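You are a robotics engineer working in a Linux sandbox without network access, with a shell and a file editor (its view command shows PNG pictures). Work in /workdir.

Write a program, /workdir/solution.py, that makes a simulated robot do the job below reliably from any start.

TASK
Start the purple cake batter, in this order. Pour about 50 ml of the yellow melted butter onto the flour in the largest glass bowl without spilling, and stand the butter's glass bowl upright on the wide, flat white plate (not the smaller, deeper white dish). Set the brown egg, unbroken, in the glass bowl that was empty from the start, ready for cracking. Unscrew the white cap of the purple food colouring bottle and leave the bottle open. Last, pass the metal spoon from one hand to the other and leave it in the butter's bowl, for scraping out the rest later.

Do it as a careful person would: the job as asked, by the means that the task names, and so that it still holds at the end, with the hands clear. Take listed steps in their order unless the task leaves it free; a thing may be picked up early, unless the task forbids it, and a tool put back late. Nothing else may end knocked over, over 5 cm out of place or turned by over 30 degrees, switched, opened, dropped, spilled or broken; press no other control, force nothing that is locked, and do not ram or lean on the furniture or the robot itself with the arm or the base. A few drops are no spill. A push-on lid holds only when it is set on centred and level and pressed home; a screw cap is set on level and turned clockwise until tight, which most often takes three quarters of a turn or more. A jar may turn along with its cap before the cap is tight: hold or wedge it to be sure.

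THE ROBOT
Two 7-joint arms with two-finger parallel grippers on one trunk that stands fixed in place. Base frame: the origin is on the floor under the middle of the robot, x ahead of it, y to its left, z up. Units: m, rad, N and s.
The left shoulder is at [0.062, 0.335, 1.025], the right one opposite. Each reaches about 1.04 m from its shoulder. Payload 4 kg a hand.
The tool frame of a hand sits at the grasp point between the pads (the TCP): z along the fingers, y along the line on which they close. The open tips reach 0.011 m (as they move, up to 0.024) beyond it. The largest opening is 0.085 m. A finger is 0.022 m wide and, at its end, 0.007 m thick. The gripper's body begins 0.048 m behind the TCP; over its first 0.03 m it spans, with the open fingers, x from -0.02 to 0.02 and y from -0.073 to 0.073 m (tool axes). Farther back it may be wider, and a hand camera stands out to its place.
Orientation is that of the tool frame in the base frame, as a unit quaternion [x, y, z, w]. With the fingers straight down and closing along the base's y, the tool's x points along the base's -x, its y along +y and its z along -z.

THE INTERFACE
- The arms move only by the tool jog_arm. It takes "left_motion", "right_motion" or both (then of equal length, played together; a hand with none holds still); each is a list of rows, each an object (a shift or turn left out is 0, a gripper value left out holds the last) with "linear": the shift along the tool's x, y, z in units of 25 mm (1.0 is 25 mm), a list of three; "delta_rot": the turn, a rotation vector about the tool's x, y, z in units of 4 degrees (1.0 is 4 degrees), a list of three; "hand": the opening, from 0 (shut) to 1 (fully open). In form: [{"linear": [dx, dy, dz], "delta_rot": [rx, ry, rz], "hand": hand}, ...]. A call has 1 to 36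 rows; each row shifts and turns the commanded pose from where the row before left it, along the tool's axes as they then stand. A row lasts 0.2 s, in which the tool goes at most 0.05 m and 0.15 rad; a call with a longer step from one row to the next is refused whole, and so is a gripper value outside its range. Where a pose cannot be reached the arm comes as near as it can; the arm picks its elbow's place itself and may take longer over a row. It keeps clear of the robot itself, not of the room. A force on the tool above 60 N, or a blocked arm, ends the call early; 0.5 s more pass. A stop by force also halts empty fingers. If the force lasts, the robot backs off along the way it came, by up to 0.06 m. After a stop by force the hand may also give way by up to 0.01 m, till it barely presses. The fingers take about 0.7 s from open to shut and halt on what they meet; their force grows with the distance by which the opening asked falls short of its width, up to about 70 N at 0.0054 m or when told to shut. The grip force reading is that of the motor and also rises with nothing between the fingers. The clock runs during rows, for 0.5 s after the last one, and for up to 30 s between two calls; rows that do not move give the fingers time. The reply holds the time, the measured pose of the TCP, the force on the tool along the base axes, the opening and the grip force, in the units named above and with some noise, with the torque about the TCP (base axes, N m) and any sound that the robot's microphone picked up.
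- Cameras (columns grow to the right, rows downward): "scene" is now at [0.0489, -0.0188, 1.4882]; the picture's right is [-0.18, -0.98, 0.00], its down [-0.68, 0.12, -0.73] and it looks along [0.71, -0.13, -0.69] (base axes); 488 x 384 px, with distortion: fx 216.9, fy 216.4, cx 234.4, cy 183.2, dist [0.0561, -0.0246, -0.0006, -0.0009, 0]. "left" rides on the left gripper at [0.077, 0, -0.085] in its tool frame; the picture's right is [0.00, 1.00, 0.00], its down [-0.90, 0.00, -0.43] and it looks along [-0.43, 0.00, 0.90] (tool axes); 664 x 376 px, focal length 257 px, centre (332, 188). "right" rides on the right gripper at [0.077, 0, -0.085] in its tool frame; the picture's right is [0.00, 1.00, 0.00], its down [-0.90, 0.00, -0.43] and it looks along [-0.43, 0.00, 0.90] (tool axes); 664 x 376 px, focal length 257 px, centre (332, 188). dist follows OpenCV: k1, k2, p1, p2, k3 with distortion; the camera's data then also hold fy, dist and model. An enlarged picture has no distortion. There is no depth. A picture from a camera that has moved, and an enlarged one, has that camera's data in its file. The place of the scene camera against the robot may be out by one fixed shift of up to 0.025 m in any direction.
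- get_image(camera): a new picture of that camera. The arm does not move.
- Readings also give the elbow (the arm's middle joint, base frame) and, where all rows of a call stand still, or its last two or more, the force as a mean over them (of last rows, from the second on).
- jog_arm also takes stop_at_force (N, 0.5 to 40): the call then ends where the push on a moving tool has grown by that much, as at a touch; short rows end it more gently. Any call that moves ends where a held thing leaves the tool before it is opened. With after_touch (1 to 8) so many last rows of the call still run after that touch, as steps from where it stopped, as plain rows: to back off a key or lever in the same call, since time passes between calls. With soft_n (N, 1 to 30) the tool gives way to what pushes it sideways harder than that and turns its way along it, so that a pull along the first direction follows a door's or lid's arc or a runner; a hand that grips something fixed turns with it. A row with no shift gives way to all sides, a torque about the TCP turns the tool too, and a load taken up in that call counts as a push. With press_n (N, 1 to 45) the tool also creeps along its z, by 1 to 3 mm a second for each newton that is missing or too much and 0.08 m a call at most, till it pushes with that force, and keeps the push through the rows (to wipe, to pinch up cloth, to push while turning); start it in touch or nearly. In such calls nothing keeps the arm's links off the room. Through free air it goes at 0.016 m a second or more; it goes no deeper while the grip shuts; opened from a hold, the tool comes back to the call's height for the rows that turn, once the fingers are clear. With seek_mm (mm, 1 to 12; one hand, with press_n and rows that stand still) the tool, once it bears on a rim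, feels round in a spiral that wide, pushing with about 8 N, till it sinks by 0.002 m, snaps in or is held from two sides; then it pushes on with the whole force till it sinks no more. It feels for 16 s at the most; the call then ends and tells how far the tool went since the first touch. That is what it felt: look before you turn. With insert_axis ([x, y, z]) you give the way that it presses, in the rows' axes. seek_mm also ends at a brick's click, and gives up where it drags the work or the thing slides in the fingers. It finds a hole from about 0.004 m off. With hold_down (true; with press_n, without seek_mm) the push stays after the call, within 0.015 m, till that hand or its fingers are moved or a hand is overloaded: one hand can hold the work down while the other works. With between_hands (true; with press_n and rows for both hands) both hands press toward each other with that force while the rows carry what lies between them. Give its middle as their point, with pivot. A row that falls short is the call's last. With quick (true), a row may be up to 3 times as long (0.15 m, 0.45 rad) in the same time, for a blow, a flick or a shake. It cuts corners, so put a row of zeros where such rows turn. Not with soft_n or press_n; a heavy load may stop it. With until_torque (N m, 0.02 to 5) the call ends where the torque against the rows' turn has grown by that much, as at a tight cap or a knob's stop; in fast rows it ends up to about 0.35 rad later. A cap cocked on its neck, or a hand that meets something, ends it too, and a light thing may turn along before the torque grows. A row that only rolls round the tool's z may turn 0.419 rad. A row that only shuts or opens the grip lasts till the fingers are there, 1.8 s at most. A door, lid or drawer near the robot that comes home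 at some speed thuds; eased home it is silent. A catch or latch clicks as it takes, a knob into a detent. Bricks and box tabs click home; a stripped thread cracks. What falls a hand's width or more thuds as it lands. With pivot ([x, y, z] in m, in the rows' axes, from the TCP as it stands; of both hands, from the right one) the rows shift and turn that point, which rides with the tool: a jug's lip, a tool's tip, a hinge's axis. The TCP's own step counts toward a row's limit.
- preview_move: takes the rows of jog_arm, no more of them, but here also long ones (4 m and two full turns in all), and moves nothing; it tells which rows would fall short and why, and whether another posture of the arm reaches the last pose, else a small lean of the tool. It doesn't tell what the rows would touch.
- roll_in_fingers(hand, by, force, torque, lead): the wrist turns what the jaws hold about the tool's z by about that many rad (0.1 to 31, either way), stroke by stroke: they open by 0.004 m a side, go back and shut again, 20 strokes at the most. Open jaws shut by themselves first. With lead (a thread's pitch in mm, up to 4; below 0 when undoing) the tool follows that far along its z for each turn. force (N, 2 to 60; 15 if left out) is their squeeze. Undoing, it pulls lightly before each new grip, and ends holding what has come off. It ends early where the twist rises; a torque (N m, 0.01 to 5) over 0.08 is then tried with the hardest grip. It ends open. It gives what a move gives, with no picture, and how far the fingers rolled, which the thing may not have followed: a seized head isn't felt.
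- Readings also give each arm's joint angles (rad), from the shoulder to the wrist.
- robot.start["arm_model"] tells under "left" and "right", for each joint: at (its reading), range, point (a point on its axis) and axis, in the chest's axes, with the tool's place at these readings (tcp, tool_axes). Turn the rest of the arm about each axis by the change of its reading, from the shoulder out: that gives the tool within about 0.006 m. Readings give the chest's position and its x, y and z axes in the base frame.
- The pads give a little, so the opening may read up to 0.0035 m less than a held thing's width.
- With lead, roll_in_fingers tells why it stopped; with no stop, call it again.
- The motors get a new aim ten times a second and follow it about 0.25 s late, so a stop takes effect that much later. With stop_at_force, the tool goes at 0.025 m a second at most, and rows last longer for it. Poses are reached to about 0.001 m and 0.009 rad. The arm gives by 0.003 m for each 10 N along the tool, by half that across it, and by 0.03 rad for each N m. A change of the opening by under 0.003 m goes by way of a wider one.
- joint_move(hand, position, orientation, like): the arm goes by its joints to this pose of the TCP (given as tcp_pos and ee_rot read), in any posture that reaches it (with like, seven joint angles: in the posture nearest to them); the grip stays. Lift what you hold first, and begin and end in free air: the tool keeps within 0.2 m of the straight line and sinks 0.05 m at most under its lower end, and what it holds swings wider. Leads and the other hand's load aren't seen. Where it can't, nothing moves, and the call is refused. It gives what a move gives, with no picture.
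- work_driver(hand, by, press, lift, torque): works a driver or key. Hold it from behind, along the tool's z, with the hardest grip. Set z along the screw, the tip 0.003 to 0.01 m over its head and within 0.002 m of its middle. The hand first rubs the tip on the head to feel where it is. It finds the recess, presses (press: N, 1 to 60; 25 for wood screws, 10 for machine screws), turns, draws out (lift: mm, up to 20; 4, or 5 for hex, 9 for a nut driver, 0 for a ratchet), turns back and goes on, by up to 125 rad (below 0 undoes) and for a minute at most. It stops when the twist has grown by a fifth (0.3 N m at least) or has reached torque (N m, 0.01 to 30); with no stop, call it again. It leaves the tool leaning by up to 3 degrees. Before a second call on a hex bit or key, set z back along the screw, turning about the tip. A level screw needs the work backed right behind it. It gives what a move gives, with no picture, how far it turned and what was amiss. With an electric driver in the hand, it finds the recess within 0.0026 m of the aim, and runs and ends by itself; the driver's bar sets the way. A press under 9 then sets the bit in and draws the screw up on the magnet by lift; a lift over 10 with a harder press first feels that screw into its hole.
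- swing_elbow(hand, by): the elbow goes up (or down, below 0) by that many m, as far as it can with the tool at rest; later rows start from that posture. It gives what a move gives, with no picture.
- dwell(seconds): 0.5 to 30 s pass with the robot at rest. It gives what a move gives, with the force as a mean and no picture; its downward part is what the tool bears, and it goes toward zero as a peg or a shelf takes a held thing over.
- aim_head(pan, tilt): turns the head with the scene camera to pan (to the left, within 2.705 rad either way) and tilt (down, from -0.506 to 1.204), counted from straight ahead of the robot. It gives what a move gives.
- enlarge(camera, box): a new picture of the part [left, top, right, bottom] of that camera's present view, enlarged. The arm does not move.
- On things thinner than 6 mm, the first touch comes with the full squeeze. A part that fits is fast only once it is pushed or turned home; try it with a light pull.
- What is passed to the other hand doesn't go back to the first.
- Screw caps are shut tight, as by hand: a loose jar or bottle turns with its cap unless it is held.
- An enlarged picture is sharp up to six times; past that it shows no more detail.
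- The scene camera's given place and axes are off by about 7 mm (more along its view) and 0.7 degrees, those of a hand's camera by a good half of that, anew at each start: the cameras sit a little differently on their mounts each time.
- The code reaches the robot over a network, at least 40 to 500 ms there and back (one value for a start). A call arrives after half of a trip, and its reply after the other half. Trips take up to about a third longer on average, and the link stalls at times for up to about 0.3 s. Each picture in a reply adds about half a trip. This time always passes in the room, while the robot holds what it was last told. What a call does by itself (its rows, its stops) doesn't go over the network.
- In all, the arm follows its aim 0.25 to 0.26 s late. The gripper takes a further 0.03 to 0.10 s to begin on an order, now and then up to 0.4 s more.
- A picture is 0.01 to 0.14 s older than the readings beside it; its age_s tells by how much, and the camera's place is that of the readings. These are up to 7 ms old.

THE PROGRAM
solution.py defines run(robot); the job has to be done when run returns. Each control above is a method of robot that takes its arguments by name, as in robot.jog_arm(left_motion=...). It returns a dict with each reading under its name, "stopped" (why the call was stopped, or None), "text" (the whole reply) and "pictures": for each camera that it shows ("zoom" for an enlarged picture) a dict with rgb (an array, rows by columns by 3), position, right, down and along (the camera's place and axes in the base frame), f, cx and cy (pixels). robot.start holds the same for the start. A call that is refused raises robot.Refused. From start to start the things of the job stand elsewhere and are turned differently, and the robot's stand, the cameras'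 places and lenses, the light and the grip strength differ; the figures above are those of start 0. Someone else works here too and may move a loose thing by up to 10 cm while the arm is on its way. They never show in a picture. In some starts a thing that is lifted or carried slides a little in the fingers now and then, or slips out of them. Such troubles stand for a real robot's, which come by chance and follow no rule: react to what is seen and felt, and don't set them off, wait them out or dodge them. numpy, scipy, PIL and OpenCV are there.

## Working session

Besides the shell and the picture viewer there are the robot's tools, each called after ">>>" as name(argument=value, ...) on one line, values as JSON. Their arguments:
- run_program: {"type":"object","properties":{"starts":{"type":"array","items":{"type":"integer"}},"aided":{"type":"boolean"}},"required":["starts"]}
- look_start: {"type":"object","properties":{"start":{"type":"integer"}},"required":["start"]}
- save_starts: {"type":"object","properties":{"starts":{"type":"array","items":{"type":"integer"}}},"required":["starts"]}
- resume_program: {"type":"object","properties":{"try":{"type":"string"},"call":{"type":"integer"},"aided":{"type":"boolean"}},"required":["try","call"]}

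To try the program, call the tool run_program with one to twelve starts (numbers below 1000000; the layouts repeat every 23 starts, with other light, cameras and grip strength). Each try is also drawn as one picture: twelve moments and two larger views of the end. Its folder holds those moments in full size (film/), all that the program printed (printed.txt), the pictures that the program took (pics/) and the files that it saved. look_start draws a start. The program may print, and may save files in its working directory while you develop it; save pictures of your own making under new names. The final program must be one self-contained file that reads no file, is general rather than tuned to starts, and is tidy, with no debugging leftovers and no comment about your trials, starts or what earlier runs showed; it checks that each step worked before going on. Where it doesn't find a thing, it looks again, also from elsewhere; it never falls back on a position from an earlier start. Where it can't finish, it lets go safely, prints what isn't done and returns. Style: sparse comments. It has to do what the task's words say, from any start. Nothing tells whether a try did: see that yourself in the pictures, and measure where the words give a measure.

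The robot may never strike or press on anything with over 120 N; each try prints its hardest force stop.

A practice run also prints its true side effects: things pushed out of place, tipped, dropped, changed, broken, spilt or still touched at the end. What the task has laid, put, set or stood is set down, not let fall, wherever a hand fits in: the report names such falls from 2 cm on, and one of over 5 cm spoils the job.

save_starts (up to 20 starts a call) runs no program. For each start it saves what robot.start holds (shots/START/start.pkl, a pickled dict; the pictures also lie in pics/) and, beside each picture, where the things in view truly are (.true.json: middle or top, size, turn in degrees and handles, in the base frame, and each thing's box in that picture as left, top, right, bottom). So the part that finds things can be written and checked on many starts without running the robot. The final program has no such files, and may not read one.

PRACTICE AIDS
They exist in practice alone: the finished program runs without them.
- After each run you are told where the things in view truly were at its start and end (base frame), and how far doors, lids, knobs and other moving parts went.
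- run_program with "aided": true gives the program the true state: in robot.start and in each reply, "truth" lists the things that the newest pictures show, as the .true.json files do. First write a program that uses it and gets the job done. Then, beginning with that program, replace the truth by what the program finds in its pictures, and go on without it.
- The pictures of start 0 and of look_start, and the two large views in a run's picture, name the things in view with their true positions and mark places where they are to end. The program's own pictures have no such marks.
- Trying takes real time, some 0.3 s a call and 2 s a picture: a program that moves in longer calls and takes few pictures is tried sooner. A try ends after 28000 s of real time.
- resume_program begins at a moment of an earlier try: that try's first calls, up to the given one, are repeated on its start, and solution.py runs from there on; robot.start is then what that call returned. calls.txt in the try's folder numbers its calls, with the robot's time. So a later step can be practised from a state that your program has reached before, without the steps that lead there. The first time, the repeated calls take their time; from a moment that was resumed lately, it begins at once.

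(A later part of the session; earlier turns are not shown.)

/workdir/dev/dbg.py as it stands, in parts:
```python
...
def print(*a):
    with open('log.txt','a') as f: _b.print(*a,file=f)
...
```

```bash
cd /workdir/dev && cp final_v5.py ../solution.py; d=$(ls -d ../runs/044_*); grep -E "^(===|LIFT|PRESENT|Trying|  t=.*spoon)" $d/log.txt | cut -c1-170
```

```text
=== pass_spoon t=284.1 call 0 10:26:25
  t=287.0 pic4 note spoon scene True at [ 0.4235 -0.1056  0.859 ] yaw 4 tilt 0.0 ERR [ 3.5  0.4 -0. ] true [0.42, -0.106, 0.859] yaw 4.0 tilt 0
  t=293.7 pic6 note spoon left True at [ 0.4225 -0.106   0.859 ] yaw 4 tilt 0.0 ERR [ 2.5 -0.  -0. ] true [0.42, -0.106, 0.859] yaw 4.0 tilt 0
  t=296.3 pic8 note spoon left True at [ 0.4221 -0.106   0.859 ] yaw 4 tilt 0.0 ERR [ 2.1 -0.  -0. ] true [0.42, -0.106, 0.859] yaw 4.0 tilt 0
  t=301.6 pic11 note spoon left True at [ 0.4222 -0.1061  0.859 ] yaw 4 tilt 0.0 ERR [ 2.2 -0.1 -0. ] true [0.42, -0.106, 0.859] yaw 4.0 tilt 0
LIFTS [2.44, 1.72, 1.29] [ 0.4221 -0.106   0.85  ]
LIFTED [ 0.5026 -0.1062  0.8901]
PRESENT [ 0.4405 -0.0002  0.9298] 89.88584706947422 0.2959164689068945
  t=311.9 pic16 note spoon scene True at [0.4402 0.004  0.936 ] yaw 90 tilt 24.5 ERR [ 1.2  3.  -2. ] true [0.439, 0.001, 0.938] yaw 90.0 tilt 25
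  t=316.7 pic18 note spoon scene True at [ 0.4402 -0.0005  0.9384] yaw 90 tilt 24.8 ERR [ 1.2 -1.5  0.4] true [0.439, 0.001, 0.938] yaw 90.0 tilt 25
  t=319.1 pic20 note spoon scene True at [0.4402 0.0002 0.938 ] yaw 90 tilt 25.2 ERR [ 1.2 -0.8 -0. ] true [0.439, 0.001, 0.938] yaw 90.0 tilt 25
  t=324.4 pic23 note spoon scene True at [0.4402 0.0053 0.9365] yaw 90 tilt 24.1 ERR [ 1.2  4.3 -1.5] true [0.439, 0.001, 0.938] yaw 90.0 tilt 25
Trying to pass: the spoon slipped out
=== recover t=334.7 call 28 10:27:19
=== pass_spoon t=344.8 call 34 10:27:34
  t=352.4 pic38 note spoon scene True at [ 0.4441 -0.132   0.859 ] yaw 87 tilt 0.0 ERR [ 2.1  3.  -0. ] true [0.442, -0.135, 0.859] yaw 91.0 tilt 17
  t=355.5 pic40 note spoon left True at [ 0.4418 -0.1328  0.859 ] yaw 90 tilt 0.0 ERR [-0.2  2.2 -0. ] true [0.442, -0.135, 0.859] yaw 91.0 tilt 17
  t=358.2 pic42 note spoon left True at [ 0.4418 -0.1334  0.859 ] yaw 90 tilt 0.0 ERR [-0.2  1.6 -0. ] true [0.442, -0.135, 0.859] yaw 91.0 tilt 17
  t=363.6 pic45 note spoon left True at [ 0.4419 -0.1336  0.859 ] yaw 90 tilt 0.0 ERR [-0.1  1.4 -0. ] true [0.442, -0.135, 0.859] yaw 91.0 tilt 17
LIFTS [0.29, 0.39, 0.67] [ 0.4418 -0.1334  0.85  ]
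LIFTED [ 0.4822 -0.1335  0.8898]
PRESENT [0.4397 0.0004 0.9807] 90.19318285887682 0.30440047710333207
  t=372.5 pic50 note spoon scene True at [0.4401 0.0012 0.9897] yaw 90 tilt 23.8 ERR [ 2.1 -1.8  0.7] true [0.438, 0.003, 0.989] yaw 92.0 tilt 29
  t=377.4 pic52 note spoon scene True at [0.4399 0.002  0.989 ] yaw 90 tilt 23.7 ERR [ 1.9 -0.  -0. ] true [0.438, 0.002, 0.989] yaw 92.0 tilt 29
  t=379.9 pic54 note spoon scene True at [0.4399 0.0038 0.9881] yaw 90 tilt 23.6 ERR [ 1.9  1.8 -0.9] true [0.438, 0.002, 0.989] yaw 92.0 tilt 29
  t=385.2 pic57 note spoon scene True at [0.44   0.0008 0.9896] yaw 90 tilt 24.4 ERR [ 2.  -1.2  0.6] true [0.438, 0.002, 0.989] yaw 92.0 tilt 29
=== leave_spoon t=397.9 call 61 10:28:29
  t=397.9 pic62 note spoon scene True at [0.4376 0.0071 0.9907] yaw 88 tilt 23.5 ERR [ 0.6  4.1 -1.3] true [0.437, 0.003, 0.992] yaw 91.0 tilt 23
  t=404.4 pic65 note spoon scene True at [ 0.4669 -0.4025  0.9843] yaw 60 tilt 29.8 ERR [ 2.9  2.5 -1.7] true [0.464, -0.405, 0.986] yaw 64.0 tilt 29
```

```bash
cd /workdir && cmp solution.py dev/final_v5.py && echo same; grep -n "DEBUG\|open(\|truth\|pickle" solution.py; diff dev/final_v4.py solution.py; awk 'length>120' solution.py | wc -l; python3 -m pyflakes solution.py 2>&1 | head
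```

```text
same
1668:    def bottle_is_open(self):
1695:        if "cap" not in bench.held and (self.bottle_home is None or not self.bottle_is_open()):
1707:        if not self.bottle_is_open():
1384c1384
<     def let_go(self, hand, width, back=0.08):
---
>     def let_go(self, hand, width):
1389c1389
<         rig.glide(hand, rig.pose(hand).backed(back), speed=0.08)
---
>         rig.glide(hand, rig.pose(hand).backed(0.08), speed=0.08)
1711a1712,1720
>     def off_bare_table(self, spoon):
>         """The cost of holding the spoon near the table's edge or over other things."""
>         bench = self.bench
>         shadow = spoon.place(SOLIDS["spoon"])
>         shadow[:, 2] = bench.table + 0.02
>         margin = -distance_outside(shadow[:, :2], bench.edge).max()
>         free = clearance(shadow, np.vstack(bench.solids(["spoon"])))
>         return 2 * shortfall(margin, 0.15) + 0.5 * shortfall(free, 0.04)
> 
1713a1723,1724
>         bench = self.bench
> 
1722c1733,1737
<         self.lift(hand, "spoon", 0.04)
---
>         bench.pick_up(hand, "spoon")
>         lifts = [(8 * inward, bench.pose("spoon").shifted(0.04 * Z + inward * X)) for inward in (0, 0.04, 0.08)]
>         self.planner.go(hand, [(cost + self.off_bare_table(spoon), [bench.tool_for("spoon", spoon)])
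>                                for cost, spoon in lifts])
>         self.check_grip(hand)
1732,1733d1746
<         self.rig.grip(taker, 0.045)
<         self.check_grip(giver)
1740c1753,1754
<             options.append((reach + 8 * rise + 2 * y + 0.5 * (np.pi / 2 - yaw), [bench.tool_for("spoon", spoon)]))
---
>             cost = reach + self.off_bare_table(spoon) + 8 * rise + 2 * y + 0.5 * (np.pi / 2 - yaw)
>             options.append((cost, [bench.tool_for("spoon", spoon)]))
1745c1759
<         bench = self.bench
---
>         rig, bench = self.rig, self.bench
1748c1762,1763
<         if not self.taker:
---
>         if not (self.taker or bench.load(taker)):
>             rig.grip(taker, 0.045)
1749a1765
>                 self.planner.park(taker)
1755,1756c1771,1774
<             self.taker = taker
<             self.let_go(giver, 0.035, back=0.06)
---
>             rig.grip(giver, 0.035)
>             self.check_grip(taker)
>             rig.glide(giver, rig.pose(giver).backed(0.06), speed=0.08)
>         self.taker = taker
0
python3.13: No module named pyflakes
```

>>> run_program(starts=[138001,138002,138003,138004,138005,138006,138007,138008,138009,138010,138011])

```text
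start 138001: the program ran to its end; ended at 349 s after 172 calls; force stops 0; side effects: none; picture: runs/045_start138001/film.png
truly, at the start (base frame, m): glass butter bowl middle [0.733, -0.361, 0.878], turned 156.0 degrees; large glass mixing bowl middle [0.8, 0.001, 0.895], turned -90.0 degrees; side plate middle [0.499, -0.426, 0.86], turned -15.0 degrees; egg middle [0.551, 0.297, 0.878], turned -4.0 degrees; spare glass bowl middle [0.745, 0.395, 0.88], turned -94.0 degrees; food colouring bottle middle [0.649, 0.06, 0.898], turned -39.0 degrees; spoon middle [0.419, -0.093, 0.859], turned -3.0 degrees; bottle cap middle [0.649, 0.06, 0.941], turned -39.0 degrees
truly, at the end (base frame, m): glass butter bowl middle [0.501, -0.427, 0.885], turned -177.0 degrees; large glass mixing bowl middle [0.8, 0.001, 0.895], turned -90.0 degrees; side plate middle [0.499, -0.426, 0.86], turned -15.0 degrees; egg middle [0.714, 0.395, 0.877], turned -18.0 degrees; spare glass bowl middle [0.744, 0.395, 0.88], turned -94.0 degrees; food colouring bottle middle [0.634, 0.068, 0.898], turned -37.0 degrees; spoon middle [0.476, -0.47, 0.907], turned 62.0 degrees
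truly, parts that move: kitchen scale tare button slides from 0 (shut) to 2 (open) mm: -0 at the start, -0 to -0 on the way, -0 at the end; fast button slides from 0 (shut) to 3 (open) mm: -0 at the start, -0 to -0 on the way, -0 at the end; slow button slides from 0 (shut) to 3 (open) mm: -0 at the start, -0 to -0 on the way, -0 at the end; kitchen timer dial turns from 0 (shut) to 355 (open) degrees: 0 at the start, 0 to 0 on the way, 0 at the end
Poured about 49 ml of butter.
All done.

start 138002: the program ran to its end; ended at 328 s after 169 calls; force stops 0; side effects: none; picture: runs/045_start138002/film.png
truly, at the start (base frame, m): glass butter bowl middle [0.771, -0.227, 0.878], turned -49.0 degrees; large glass mixing bowl middle [0.83, -0.027, 0.895], turned -1.0 degrees; side plate middle [0.497, -0.279, 0.86], turned 5.0 degrees; egg middle [0.452, 0.02, 0.878], turned -113.0 degrees; spare glass bowl middle [0.665, 0.305, 0.88], turned 38.0 degrees; food colouring bottle middle [0.62, -0.079, 0.898], turned 10.0 degrees; spoon middle [0.475, 0.197, 0.859], turned -132.0 degrees; bottle cap middle [0.62, -0.079, 0.941], turned 10.0 degrees
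truly, at the end (base frame, m): glass butter bowl middle [0.5, -0.279, 0.885], turned -53.0 degrees; large glass mixing bowl middle [0.83, -0.027, 0.895], turned -1.0 degrees; side plate middle [0.497, -0.279, 0.86], turned 5.0 degrees; egg middle [0.639, 0.288, 0.877], turned -77.0 degrees; spare glass bowl middle [0.665, 0.305, 0.88], turned 38.0 degrees; food colouring bottle middle [0.621, -0.079, 0.898], turned 11.0 degrees; spoon middle [0.473, -0.322, 0.907], turned 62.0 degrees
truly, parts that move: kitchen scale tare button slides from 0 (shut) to 2 (open) mm: -0 at the start, -0 to -0 on the way, -0 at the end; fast button slides from 0 (shut) to 3 (open) mm: -0 at the start, -0 to -0 on the way, -0 at the end; slow button slides from 0 (shut) to 3 (open) mm: -0 at the start, -0 to -0 on the way, -0 at the end; kitchen timer dial turns from 0 (shut) to 355 (open) degrees: 0 at the start, 0 to 0 on the way, 0 at the end
Poured about 48 ml of butter.
All done.

start 138003: the program ran to its end; ended at 389 s after 169 calls; force stops 0; side effects: none; picture: runs/045_start138003/film.png
truly, at the start (base frame, m): glass butter bowl middle [0.74, -0.199, 0.878], turned 48.0 degrees; large glass mixing bowl middle [0.8, 0.001, 0.895], turned -90.0 degrees; side plate middle [0.468, -0.31, 0.86], turned -10.0 degrees; egg middle [0.532, 0.022, 0.878], turned 106.0 degrees; spare glass bowl middle [0.668, 0.344, 0.88], turned 57.0 degrees; food colouring bottle middle [0.566, 0.116, 0.898], turned -168.0 degrees; spoon middle [0.434, -0.051, 0.859], turned -77.0 degrees; bottle cap middle [0.566, 0.116, 0.941], turned -168.0 degrees
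truly, at the end (base frame, m): glass butter bowl middle [0.47, -0.308, 0.885], turned 61.0 degrees; large glass mixing bowl middle [0.8, 0.001, 0.895], turned -90.0 degrees; side plate middle [0.468, -0.31, 0.86], turned -10.0 degrees; egg middle [0.689, 0.32, 0.877], turned 56.0 degrees; spare glass bowl middle [0.668, 0.343, 0.88], turned 57.0 degrees; food colouring bottle middle [0.566, 0.117, 0.898], turned -166.0 degrees; spoon middle [0.445, -0.351, 0.907], turned 62.0 degrees
truly, parts that move: kitchen scale tare button slides from 0 (shut) to 2 (open) mm: -0 at the start, -0 to -0 on the way, -0 at the end; kitchen timer dial turns from 0 (shut) to 355 (open) degrees: 0 at the start, 0 to 0 on the way, 0 at the end
Poured about 50 ml of butter.
All done.

start 138004: the program ran to its end; ended at 312 s after 175 calls; force stops 0; side effects: none; picture: runs/045_start138004/film.png
truly, at the start (base frame, m): glass butter bowl middle [0.688, -0.314, 0.878], turned 53.0 degrees; large glass mixing bowl middle [0.72, -0.079, 0.895], turned 84.0 degrees; side plate middle [0.44, -0.371, 0.86], turned -169.0 degrees; egg middle [0.328, 0.066, 0.878], turned 102.0 degrees; spare glass bowl middle [0.608, 0.333, 0.88], turned 4.0 degrees; food colouring bottle middle [0.574, -0.13, 0.898], turned -41.0 degrees; spoon middle [0.479, -0.022, 0.859], turned 112.0 degrees; bottle cap middle [0.574, -0.13, 0.941], turned -41.0 degrees
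truly, at the end (base frame, m): glass butter bowl middle [0.444, -0.369, 0.885], turned 85.0 degrees; large glass mixing bowl middle [0.72, -0.079, 0.895], turned 84.0 degrees; side plate middle [0.44, -0.371, 0.86], turned -169.0 degrees; egg middle [0.632, 0.313, 0.877], turned 58.0 degrees; spare glass bowl middle [0.608, 0.333, 0.88], turned 4.0 degrees; food colouring bottle middle [0.575, -0.13, 0.898], turned -36.0 degrees; spoon middle [0.417, -0.411, 0.907], turned 62.0 degrees; kitchen scale middle [0.705, 0.61, 0.859], turned -90.0 degrees
truly, parts that move: kitchen scale tare button slides from 0 (shut) to 2 (open) mm: -0 at the start, -0 to -0 on the way, -0 at the end; fast button slides from 0 (shut) to 3 (open) mm: -0 at the start, -0 to -0 on the way, -0 at the end; slow button slides from 0 (shut) to 3 (open) mm: -0 at the start, -0 to -0 on the way, -0 at the end; kitchen timer dial turns from 0 (shut) to 355 (open) degrees: 0 at the start, 0 to 0 on the way, 0 at the end
Poured about 50 ml of butter.
All done.

start 138005: the program ran to its end; ended at 336 s after 176 calls; force stops 0; side effects: none; picture: runs/045_start138005/film.png
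truly, at the start (base frame, m): glass butter bowl middle [0.79, -0.253, 0.878], turned 100.0 degrees; large glass mixing bowl middle [0.794, 0.022, 0.895], turned -9.0 degrees; side plate middle [0.461, -0.428, 0.86], turned 44.0 degrees; egg middle [0.426, 0.432, 0.878], turned -131.0 degrees; spare glass bowl middle [0.613, 0.425, 0.88], turned 145.0 degrees; food colouring bottle middle [0.663, -0.237, 0.898], turned -70.0 degrees; spoon middle [0.57, -0.027, 0.859], turned -124.0 degrees; bottle cap middle [0.663, -0.237, 0.941], turned -70.0 degrees
truly, at the end (base frame, m): glass butter bowl middle [0.463, -0.431, 0.885], turned 103.0 degrees; large glass mixing bowl middle [0.794, 0.022, 0.895], turned -9.0 degrees; side plate middle [0.461, -0.428, 0.86], turned 44.0 degrees; egg middle [0.614, 0.456, 0.878], turned -154.0 degrees; spare glass bowl middle [0.613, 0.425, 0.88], turned 145.0 degrees; food colouring bottle middle [0.664, -0.237, 0.898], turned -73.0 degrees; spoon middle [0.426, -0.465, 0.907], turned 46.0 degrees
truly, parts that move: kitchen scale tare button slides from 0 (shut) to 2 (open) mm: -0 at the start, -0 to -0 on the way, -0 at the end; fast button slides from 0 (shut) to 3 (open) mm: -0 at the start, -0 to -0 on the way, -0 at the end; slow button slides from 0 (shut) to 3 (open) mm: -0 at the start, -0 to -0 on the way, -0 at the end; kitchen timer dial turns from 0 (shut) to 355 (open) degrees: 0 at the start, 0 to 0 on the way, 0 at the end
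Poured about 49 ml of butter.
All done.

start 138006: the program ran to its end; ended at 321 s after 169 calls; force stops 0; side effects: none; picture: runs/045_start138006/film.png
truly, at the start (base frame, m): glass butter bowl middle [0.668, -0.196, 0.878], turned 179.0 degrees; large glass mixing bowl middle [0.713, -0.002, 0.895], turned -97.0 degrees; side plate middle [0.432, -0.416, 0.86], turned 25.0 degrees; egg middle [0.507, 0.127, 0.878], turned 137.0 degrees; spare glass bowl middle [0.571, 0.384, 0.88], turned -171.0 degrees; food colouring bottle middle [0.476, -0.007, 0.898], turned 129.0 degrees; spoon middle [0.402, 0.008, 0.859], turned 98.0 degrees; bottle cap middle [0.476, -0.007, 0.941], turned 129.0 degrees
truly, at the end (base frame, m): glass butter bowl middle [0.436, -0.419, 0.885], turned -148.0 degrees; large glass mixing bowl middle [0.713, -0.002, 0.895], turned -97.0 degrees; side plate middle [0.432, -0.416, 0.86], turned 25.0 degrees; egg middle [0.541, 0.391, 0.877], turned 80.0 degrees; spare glass bowl middle [0.571, 0.384, 0.88], turned -171.0 degrees; food colouring bottle middle [0.476, -0.007, 0.898], turned 133.0 degrees; spoon middle [0.398, -0.453, 0.908], turned 47.0 degrees; kitchen scale middle [0.705, 0.71, 0.859], turned -90.0 degrees
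truly, parts that move: kitchen scale tare button slides from 0 (shut) to 2 (open) mm: -0 at the start, -0 to -0 on the way, -0 at the end; fast button slides from 0 (shut) to 3 (open) mm: -0 at the start, -0 to -0 on the way, -0 at the end; slow button slides from 0 (shut) to 3 (open) mm: -0 at the start, -0 to -0 on the way, -0 at the end; kitchen timer dial turns from 0 (shut) to 355 (open) degrees: 0 at the start, 0 to 0 on the way, 0 at the end
Poured about 49 ml of butter.
All done.

start 138007: the program ran to its end; ended at 383 s after 170 calls; force stops 0; side effects: none; picture: runs/045_start138007/film.png
truly, at the start (base frame, m): glass butter bowl middle [0.799, -0.241, 0.878], turned -169.0 degrees; large glass mixing bowl middle [0.833, -0.024, 0.895], turned 4.0 degrees; side plate middle [0.551, -0.433, 0.86], turned -1.0 degrees; egg middle [0.504, 0.195, 0.878], turned -80.0 degrees; spare glass bowl middle [0.677, 0.365, 0.88], turned -97.0 degrees; food colouring bottle middle [0.642, 0.073, 0.898], turned 105.0 degrees; spoon middle [0.523, -0.016, 0.859], turned -45.0 degrees; bottle cap middle [0.642, 0.073, 0.941], turned 105.0 degrees
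truly, at the end (base frame, m): glass butter bowl middle [0.552, -0.436, 0.885], turned 164.0 degrees; large glass mixing bowl middle [0.833, -0.024, 0.895], turned 4.0 degrees; side plate middle [0.551, -0.433, 0.86], turned -1.0 degrees; egg middle [0.648, 0.376, 0.878], turned -95.0 degrees; spare glass bowl middle [0.677, 0.365, 0.88], turned -97.0 degrees; food colouring bottle middle [0.642, 0.074, 0.898], turned 114.0 degrees; spoon middle [0.506, -0.459, 0.907], turned 34.0 degrees
truly, parts that move: kitchen scale tare button slides from 0 (shut) to 2 (open) mm: -0 at the start, -0 to -0 on the way, -0 at the end; kitchen timer dial turns from 0 (shut) to 355 (open) degrees: 0 at the start, 0 to 0 on the way, 0 at the end; fast button slides from 0 (shut) to 3 (open) mm: -0 at the start, -0 to -0 on the way, -0 at the end
Poured about 47 ml of butter.
All done.

start 138008: the program ran to its end; ended at 306 s after 170 calls; force stops 0; side effects: none; picture: runs/045_start138008/film.png
truly, at the start (base frame, m): glass butter bowl middle [0.684, -0.199, 0.878], turned 108.0 degrees; large glass mixing bowl middle [0.744, 0.021, 0.895], turned 78.0 degrees; side plate middle [0.416, -0.362, 0.86], turned 155.0 degrees; egg middle [0.405, 0.467, 0.878], turned 16.0 degrees; spare glass bowl middle [0.604, 0.32, 0.88], turned -68.0 degrees; food colouring bottle middle [0.39, -0.03, 0.898], turned 23.0 degrees; spoon middle [0.408, 0.133, 0.859], turned 87.0 degrees; bottle cap middle [0.39, -0.03, 0.941], turned 23.0 degrees
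truly, at the end (base frame, m): glass butter bowl middle [0.417, -0.361, 0.885], turned 145.0 degrees; large glass mixing bowl middle [0.744, 0.021, 0.895], turned 78.0 degrees; side plate middle [0.416, -0.362, 0.86], turned 155.0 degrees; egg middle [0.579, 0.302, 0.878], turned -24.0 degrees; spare glass bowl middle [0.604, 0.32, 0.88], turned -68.0 degrees; food colouring bottle middle [0.39, -0.031, 0.898], turned 22.0 degrees; spoon middle [0.391, -0.404, 0.907], turned 61.0 degrees; kitchen scale middle [0.705, 0.71, 0.859], turned -90.0 degrees
truly, parts that move: kitchen scale tare button slides from 0 (shut) to 2 (open) mm: -0 at the start, -0 to -0 on the way, -0 at the end; fast button slides from 0 (shut) to 3 (open) mm: -0 at the start, -0 to -0 on the way, -0 at the end; slow button slides from 0 (shut) to 3 (open) mm: -0 at the start, -0 to -0 on the way, -0 at the end; kitchen timer dial turns from 0 (shut) to 355 (open) degrees: 0 at the start, 0 to 0 on the way, 0 at the end
Poured about 51 ml of butter.
All done.

start 138009: the program ran to its end; ended at 354 s after 175 calls; force stops 0; side effects: none; picture: runs/045_start138009/film.png
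truly, at the start (base frame, m): glass butter bowl middle [0.716, -0.361, 0.878], turned 179.0 degrees; large glass mixing bowl middle [0.807, -0.094, 0.895], turned 1.0 degrees; side plate middle [0.437, -0.265, 0.86], turned 93.0 degrees; egg middle [0.574, -0.021, 0.878], turned -68.0 degrees; spare glass bowl middle [0.679, 0.194, 0.88], turned -16.0 degrees; food colouring bottle middle [0.648, 0.029, 0.898], turned -162.0 degrees; spoon middle [0.426, -0.053, 0.859], turned -152.0 degrees; bottle cap middle [0.648, 0.029, 0.941], turned -162.0 degrees
truly, at the end (base frame, m): glass butter bowl middle [0.439, -0.268, 0.885], turned -160.0 degrees; large glass mixing bowl middle [0.807, -0.094, 0.895], turned 1.0 degrees; side plate middle [0.437, -0.265, 0.86], turned 93.0 degrees; egg middle [0.654, 0.21, 0.877], turned -93.0 degrees; spare glass bowl middle [0.678, 0.194, 0.88], turned -16.0 degrees; food colouring bottle middle [0.647, 0.031, 0.898], turned -162.0 degrees; spoon middle [0.426, -0.316, 0.907], turned 77.0 degrees
truly, parts that move: kitchen scale tare button slides from 0 (shut) to 2 (open) mm: -0 at the start, -0 to -0 on the way, -0 at the end; fast button slides from 0 (shut) to 3 (open) mm: -0 at the start, -0 to -0 on the way, -0 at the end; slow button slides from 0 (shut) to 3 (open) mm: -0 at the start, -0 to -0 on the way, -0 at the end; kitchen timer dial turns from 0 (shut) to 355 (open) degrees: 0 at the start, 0 to 0 on the way, 0 at the end
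Poured about 50 ml of butter.
All done.

start 138010: the program ran to its end; ended at 392 s after 195 calls; force stops 0; side effects: none; picture: runs/045_start138010/film.png
truly, at the start (base frame, m): glass butter bowl middle [0.774, -0.332, 0.878], turned 90.0 degrees; large glass mixing bowl middle [0.809, -0.143, 0.895], turned 91.0 degrees; side plate middle [0.453, -0.474, 0.86], turned 14.0 degrees; egg middle [0.473, 0.269, 0.878], turned -67.0 degrees; spare glass bowl middle [0.681, 0.363, 0.88], turned -29.0 degrees; food colouring bottle middle [0.656, -0.212, 0.898], turned -144.0 degrees; spoon middle [0.546, 0.013, 0.859], turned 150.0 degrees; bottle cap middle [0.656, -0.212, 0.941], turned -144.0 degrees
truly, at the end (base frame, m): glass butter bowl middle [0.454, -0.474, 0.885], turned 96.0 degrees; large glass mixing bowl middle [0.809, -0.143, 0.895], turned 91.0 degrees; side plate middle [0.453, -0.474, 0.86], turned 14.0 degrees; egg middle [0.676, 0.333, 0.877], turned -31.0 degrees; spare glass bowl middle [0.681, 0.362, 0.88], turned -29.0 degrees; food colouring bottle middle [0.657, -0.21, 0.898], turned -144.0 degrees; spoon middle [0.428, -0.517, 0.907], turned 63.0 degrees
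truly, parts that move: kitchen scale tare button slides from 0 (shut) to 2 (open) mm: -0 at the start, -0 to -0 on the way, -0 at the end; fast button slides from 0 (shut) to 3 (open) mm: -0 at the start, -0 to -0 on the way, -0 at the end; slow button slides from 0 (shut) to 3 (open) mm: -0 at the start, -0 to -0 on the way, -0 at the end; kitchen timer dial turns from 0 (shut) to 355 (open) degrees: 0 at the start, 0 to 0 on the way, 0 at the end
Poured about 48 ml of butter.
Trying to leave the spoon in the butter's bowl: the right hand did not arrive: stopped in row 12 (right hand): the held thing left the tool; the commanded pose is now the measured one
All done.

start 138011: the program ran to its end; ended at 318 s after 178 calls; force stops 0; side effects: none; picture: runs/045_start138011/film.png
truly, at the start (base frame, m): glass butter bowl middle [0.708, -0.327, 0.878], turned -1.0 degrees; large glass mixing bowl middle [0.827, -0.104, 0.895], turned 13.0 degrees; side plate middle [0.517, -0.344, 0.86], turned 88.0 degrees; egg middle [0.401, 0.113, 0.878], turned -27.0 degrees; spare glass bowl middle [0.632, 0.375, 0.88], turned 24.0 degrees; food colouring bottle middle [0.642, -0.132, 0.898], turned -32.0 degrees; spoon middle [0.561, -0.002, 0.859], turned -92.0 degrees; bottle cap middle [0.642, -0.132, 0.941], turned -32.0 degrees
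truly, at the end (base frame, m): glass butter bowl middle [0.518, -0.347, 0.885], turned -4.0 degrees; large glass mixing bowl middle [0.827, -0.104, 0.895], turned 13.0 degrees; side plate middle [0.517, -0.344, 0.86], turned 88.0 degrees; egg middle [0.619, 0.378, 0.881], turned -20.0 degrees; spare glass bowl middle [0.632, 0.375, 0.88], turned 24.0 degrees; food colouring bottle middle [0.646, -0.133, 0.898], turned -34.0 degrees; spoon middle [0.493, -0.39, 0.907], turned 62.0 degrees
truly, parts that move: kitchen scale tare button slides from 0 (shut) to 2 (open) mm: -0 at the start, -0 to -0 on the way, -0 at the end; fast button slides from 0 (shut) to 3 (open) mm: -0 at the start, -0 to -0 on the way, -0 at the end; slow button slides from 0 (shut) to 3 (open) mm: -0 at the start, -0 to -0 on the way, -0 at the end; kitchen timer dial turns from 0 (shut) to 355 (open) degrees: 0 at the start, 0 to 0 on the way, 0 at the end
Poured about 51 ml of butter.
All done.
```

```bash
cd /workdir && cmp solution.py dev/final_v5.py && echo same; ls runs/045_start138010/pics | grep png | awk -F_ '$1>170' | tr '\n' ' '; python3 - <<'EOF'
from PIL import Image, ImageDraw
import glob
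fs=[sorted(glob.glob(d+'/film/*.png'))[-1] for d in sorted(glob.glob('/workdir/runs/045_*'))]
print(Image.open(fs[0]).size)
W,H=520,250
m=Image.new('RGB',(3*W,4*H))
for i,f in enumerate(fs):
    im=Image.open(f).convert('RGB'); w,h=im.size
    im=im.crop((int(.17*w),int(.24*h),int(.90*w),int(.72*h))).resize((W,H),Image.LANCZOS)
    ImageDraw.Draw(im).text((3,3),f.split('/')[3],fill=(255,0,0)); m.paste(im,(i%3*W,i//3*H))
m.save('/workdir/dev/m.png')
EOF
```

```text
same
171_zoom.png 173_left.png 175_left.png 179_left.png 184_zoom.png 186_zoom.png 188_zoom.png 192_zoom.png 197_zoom.png 198_zoom.png 204_zoom.png 206_right.png 208_right.png 211_right.png 212_zoom.png 216_zoom.png 217_zoom.png 220_zoom.png 221_right.png 222_zoom.png 227_zoom.png 231_zoom.png (640, 400)
```

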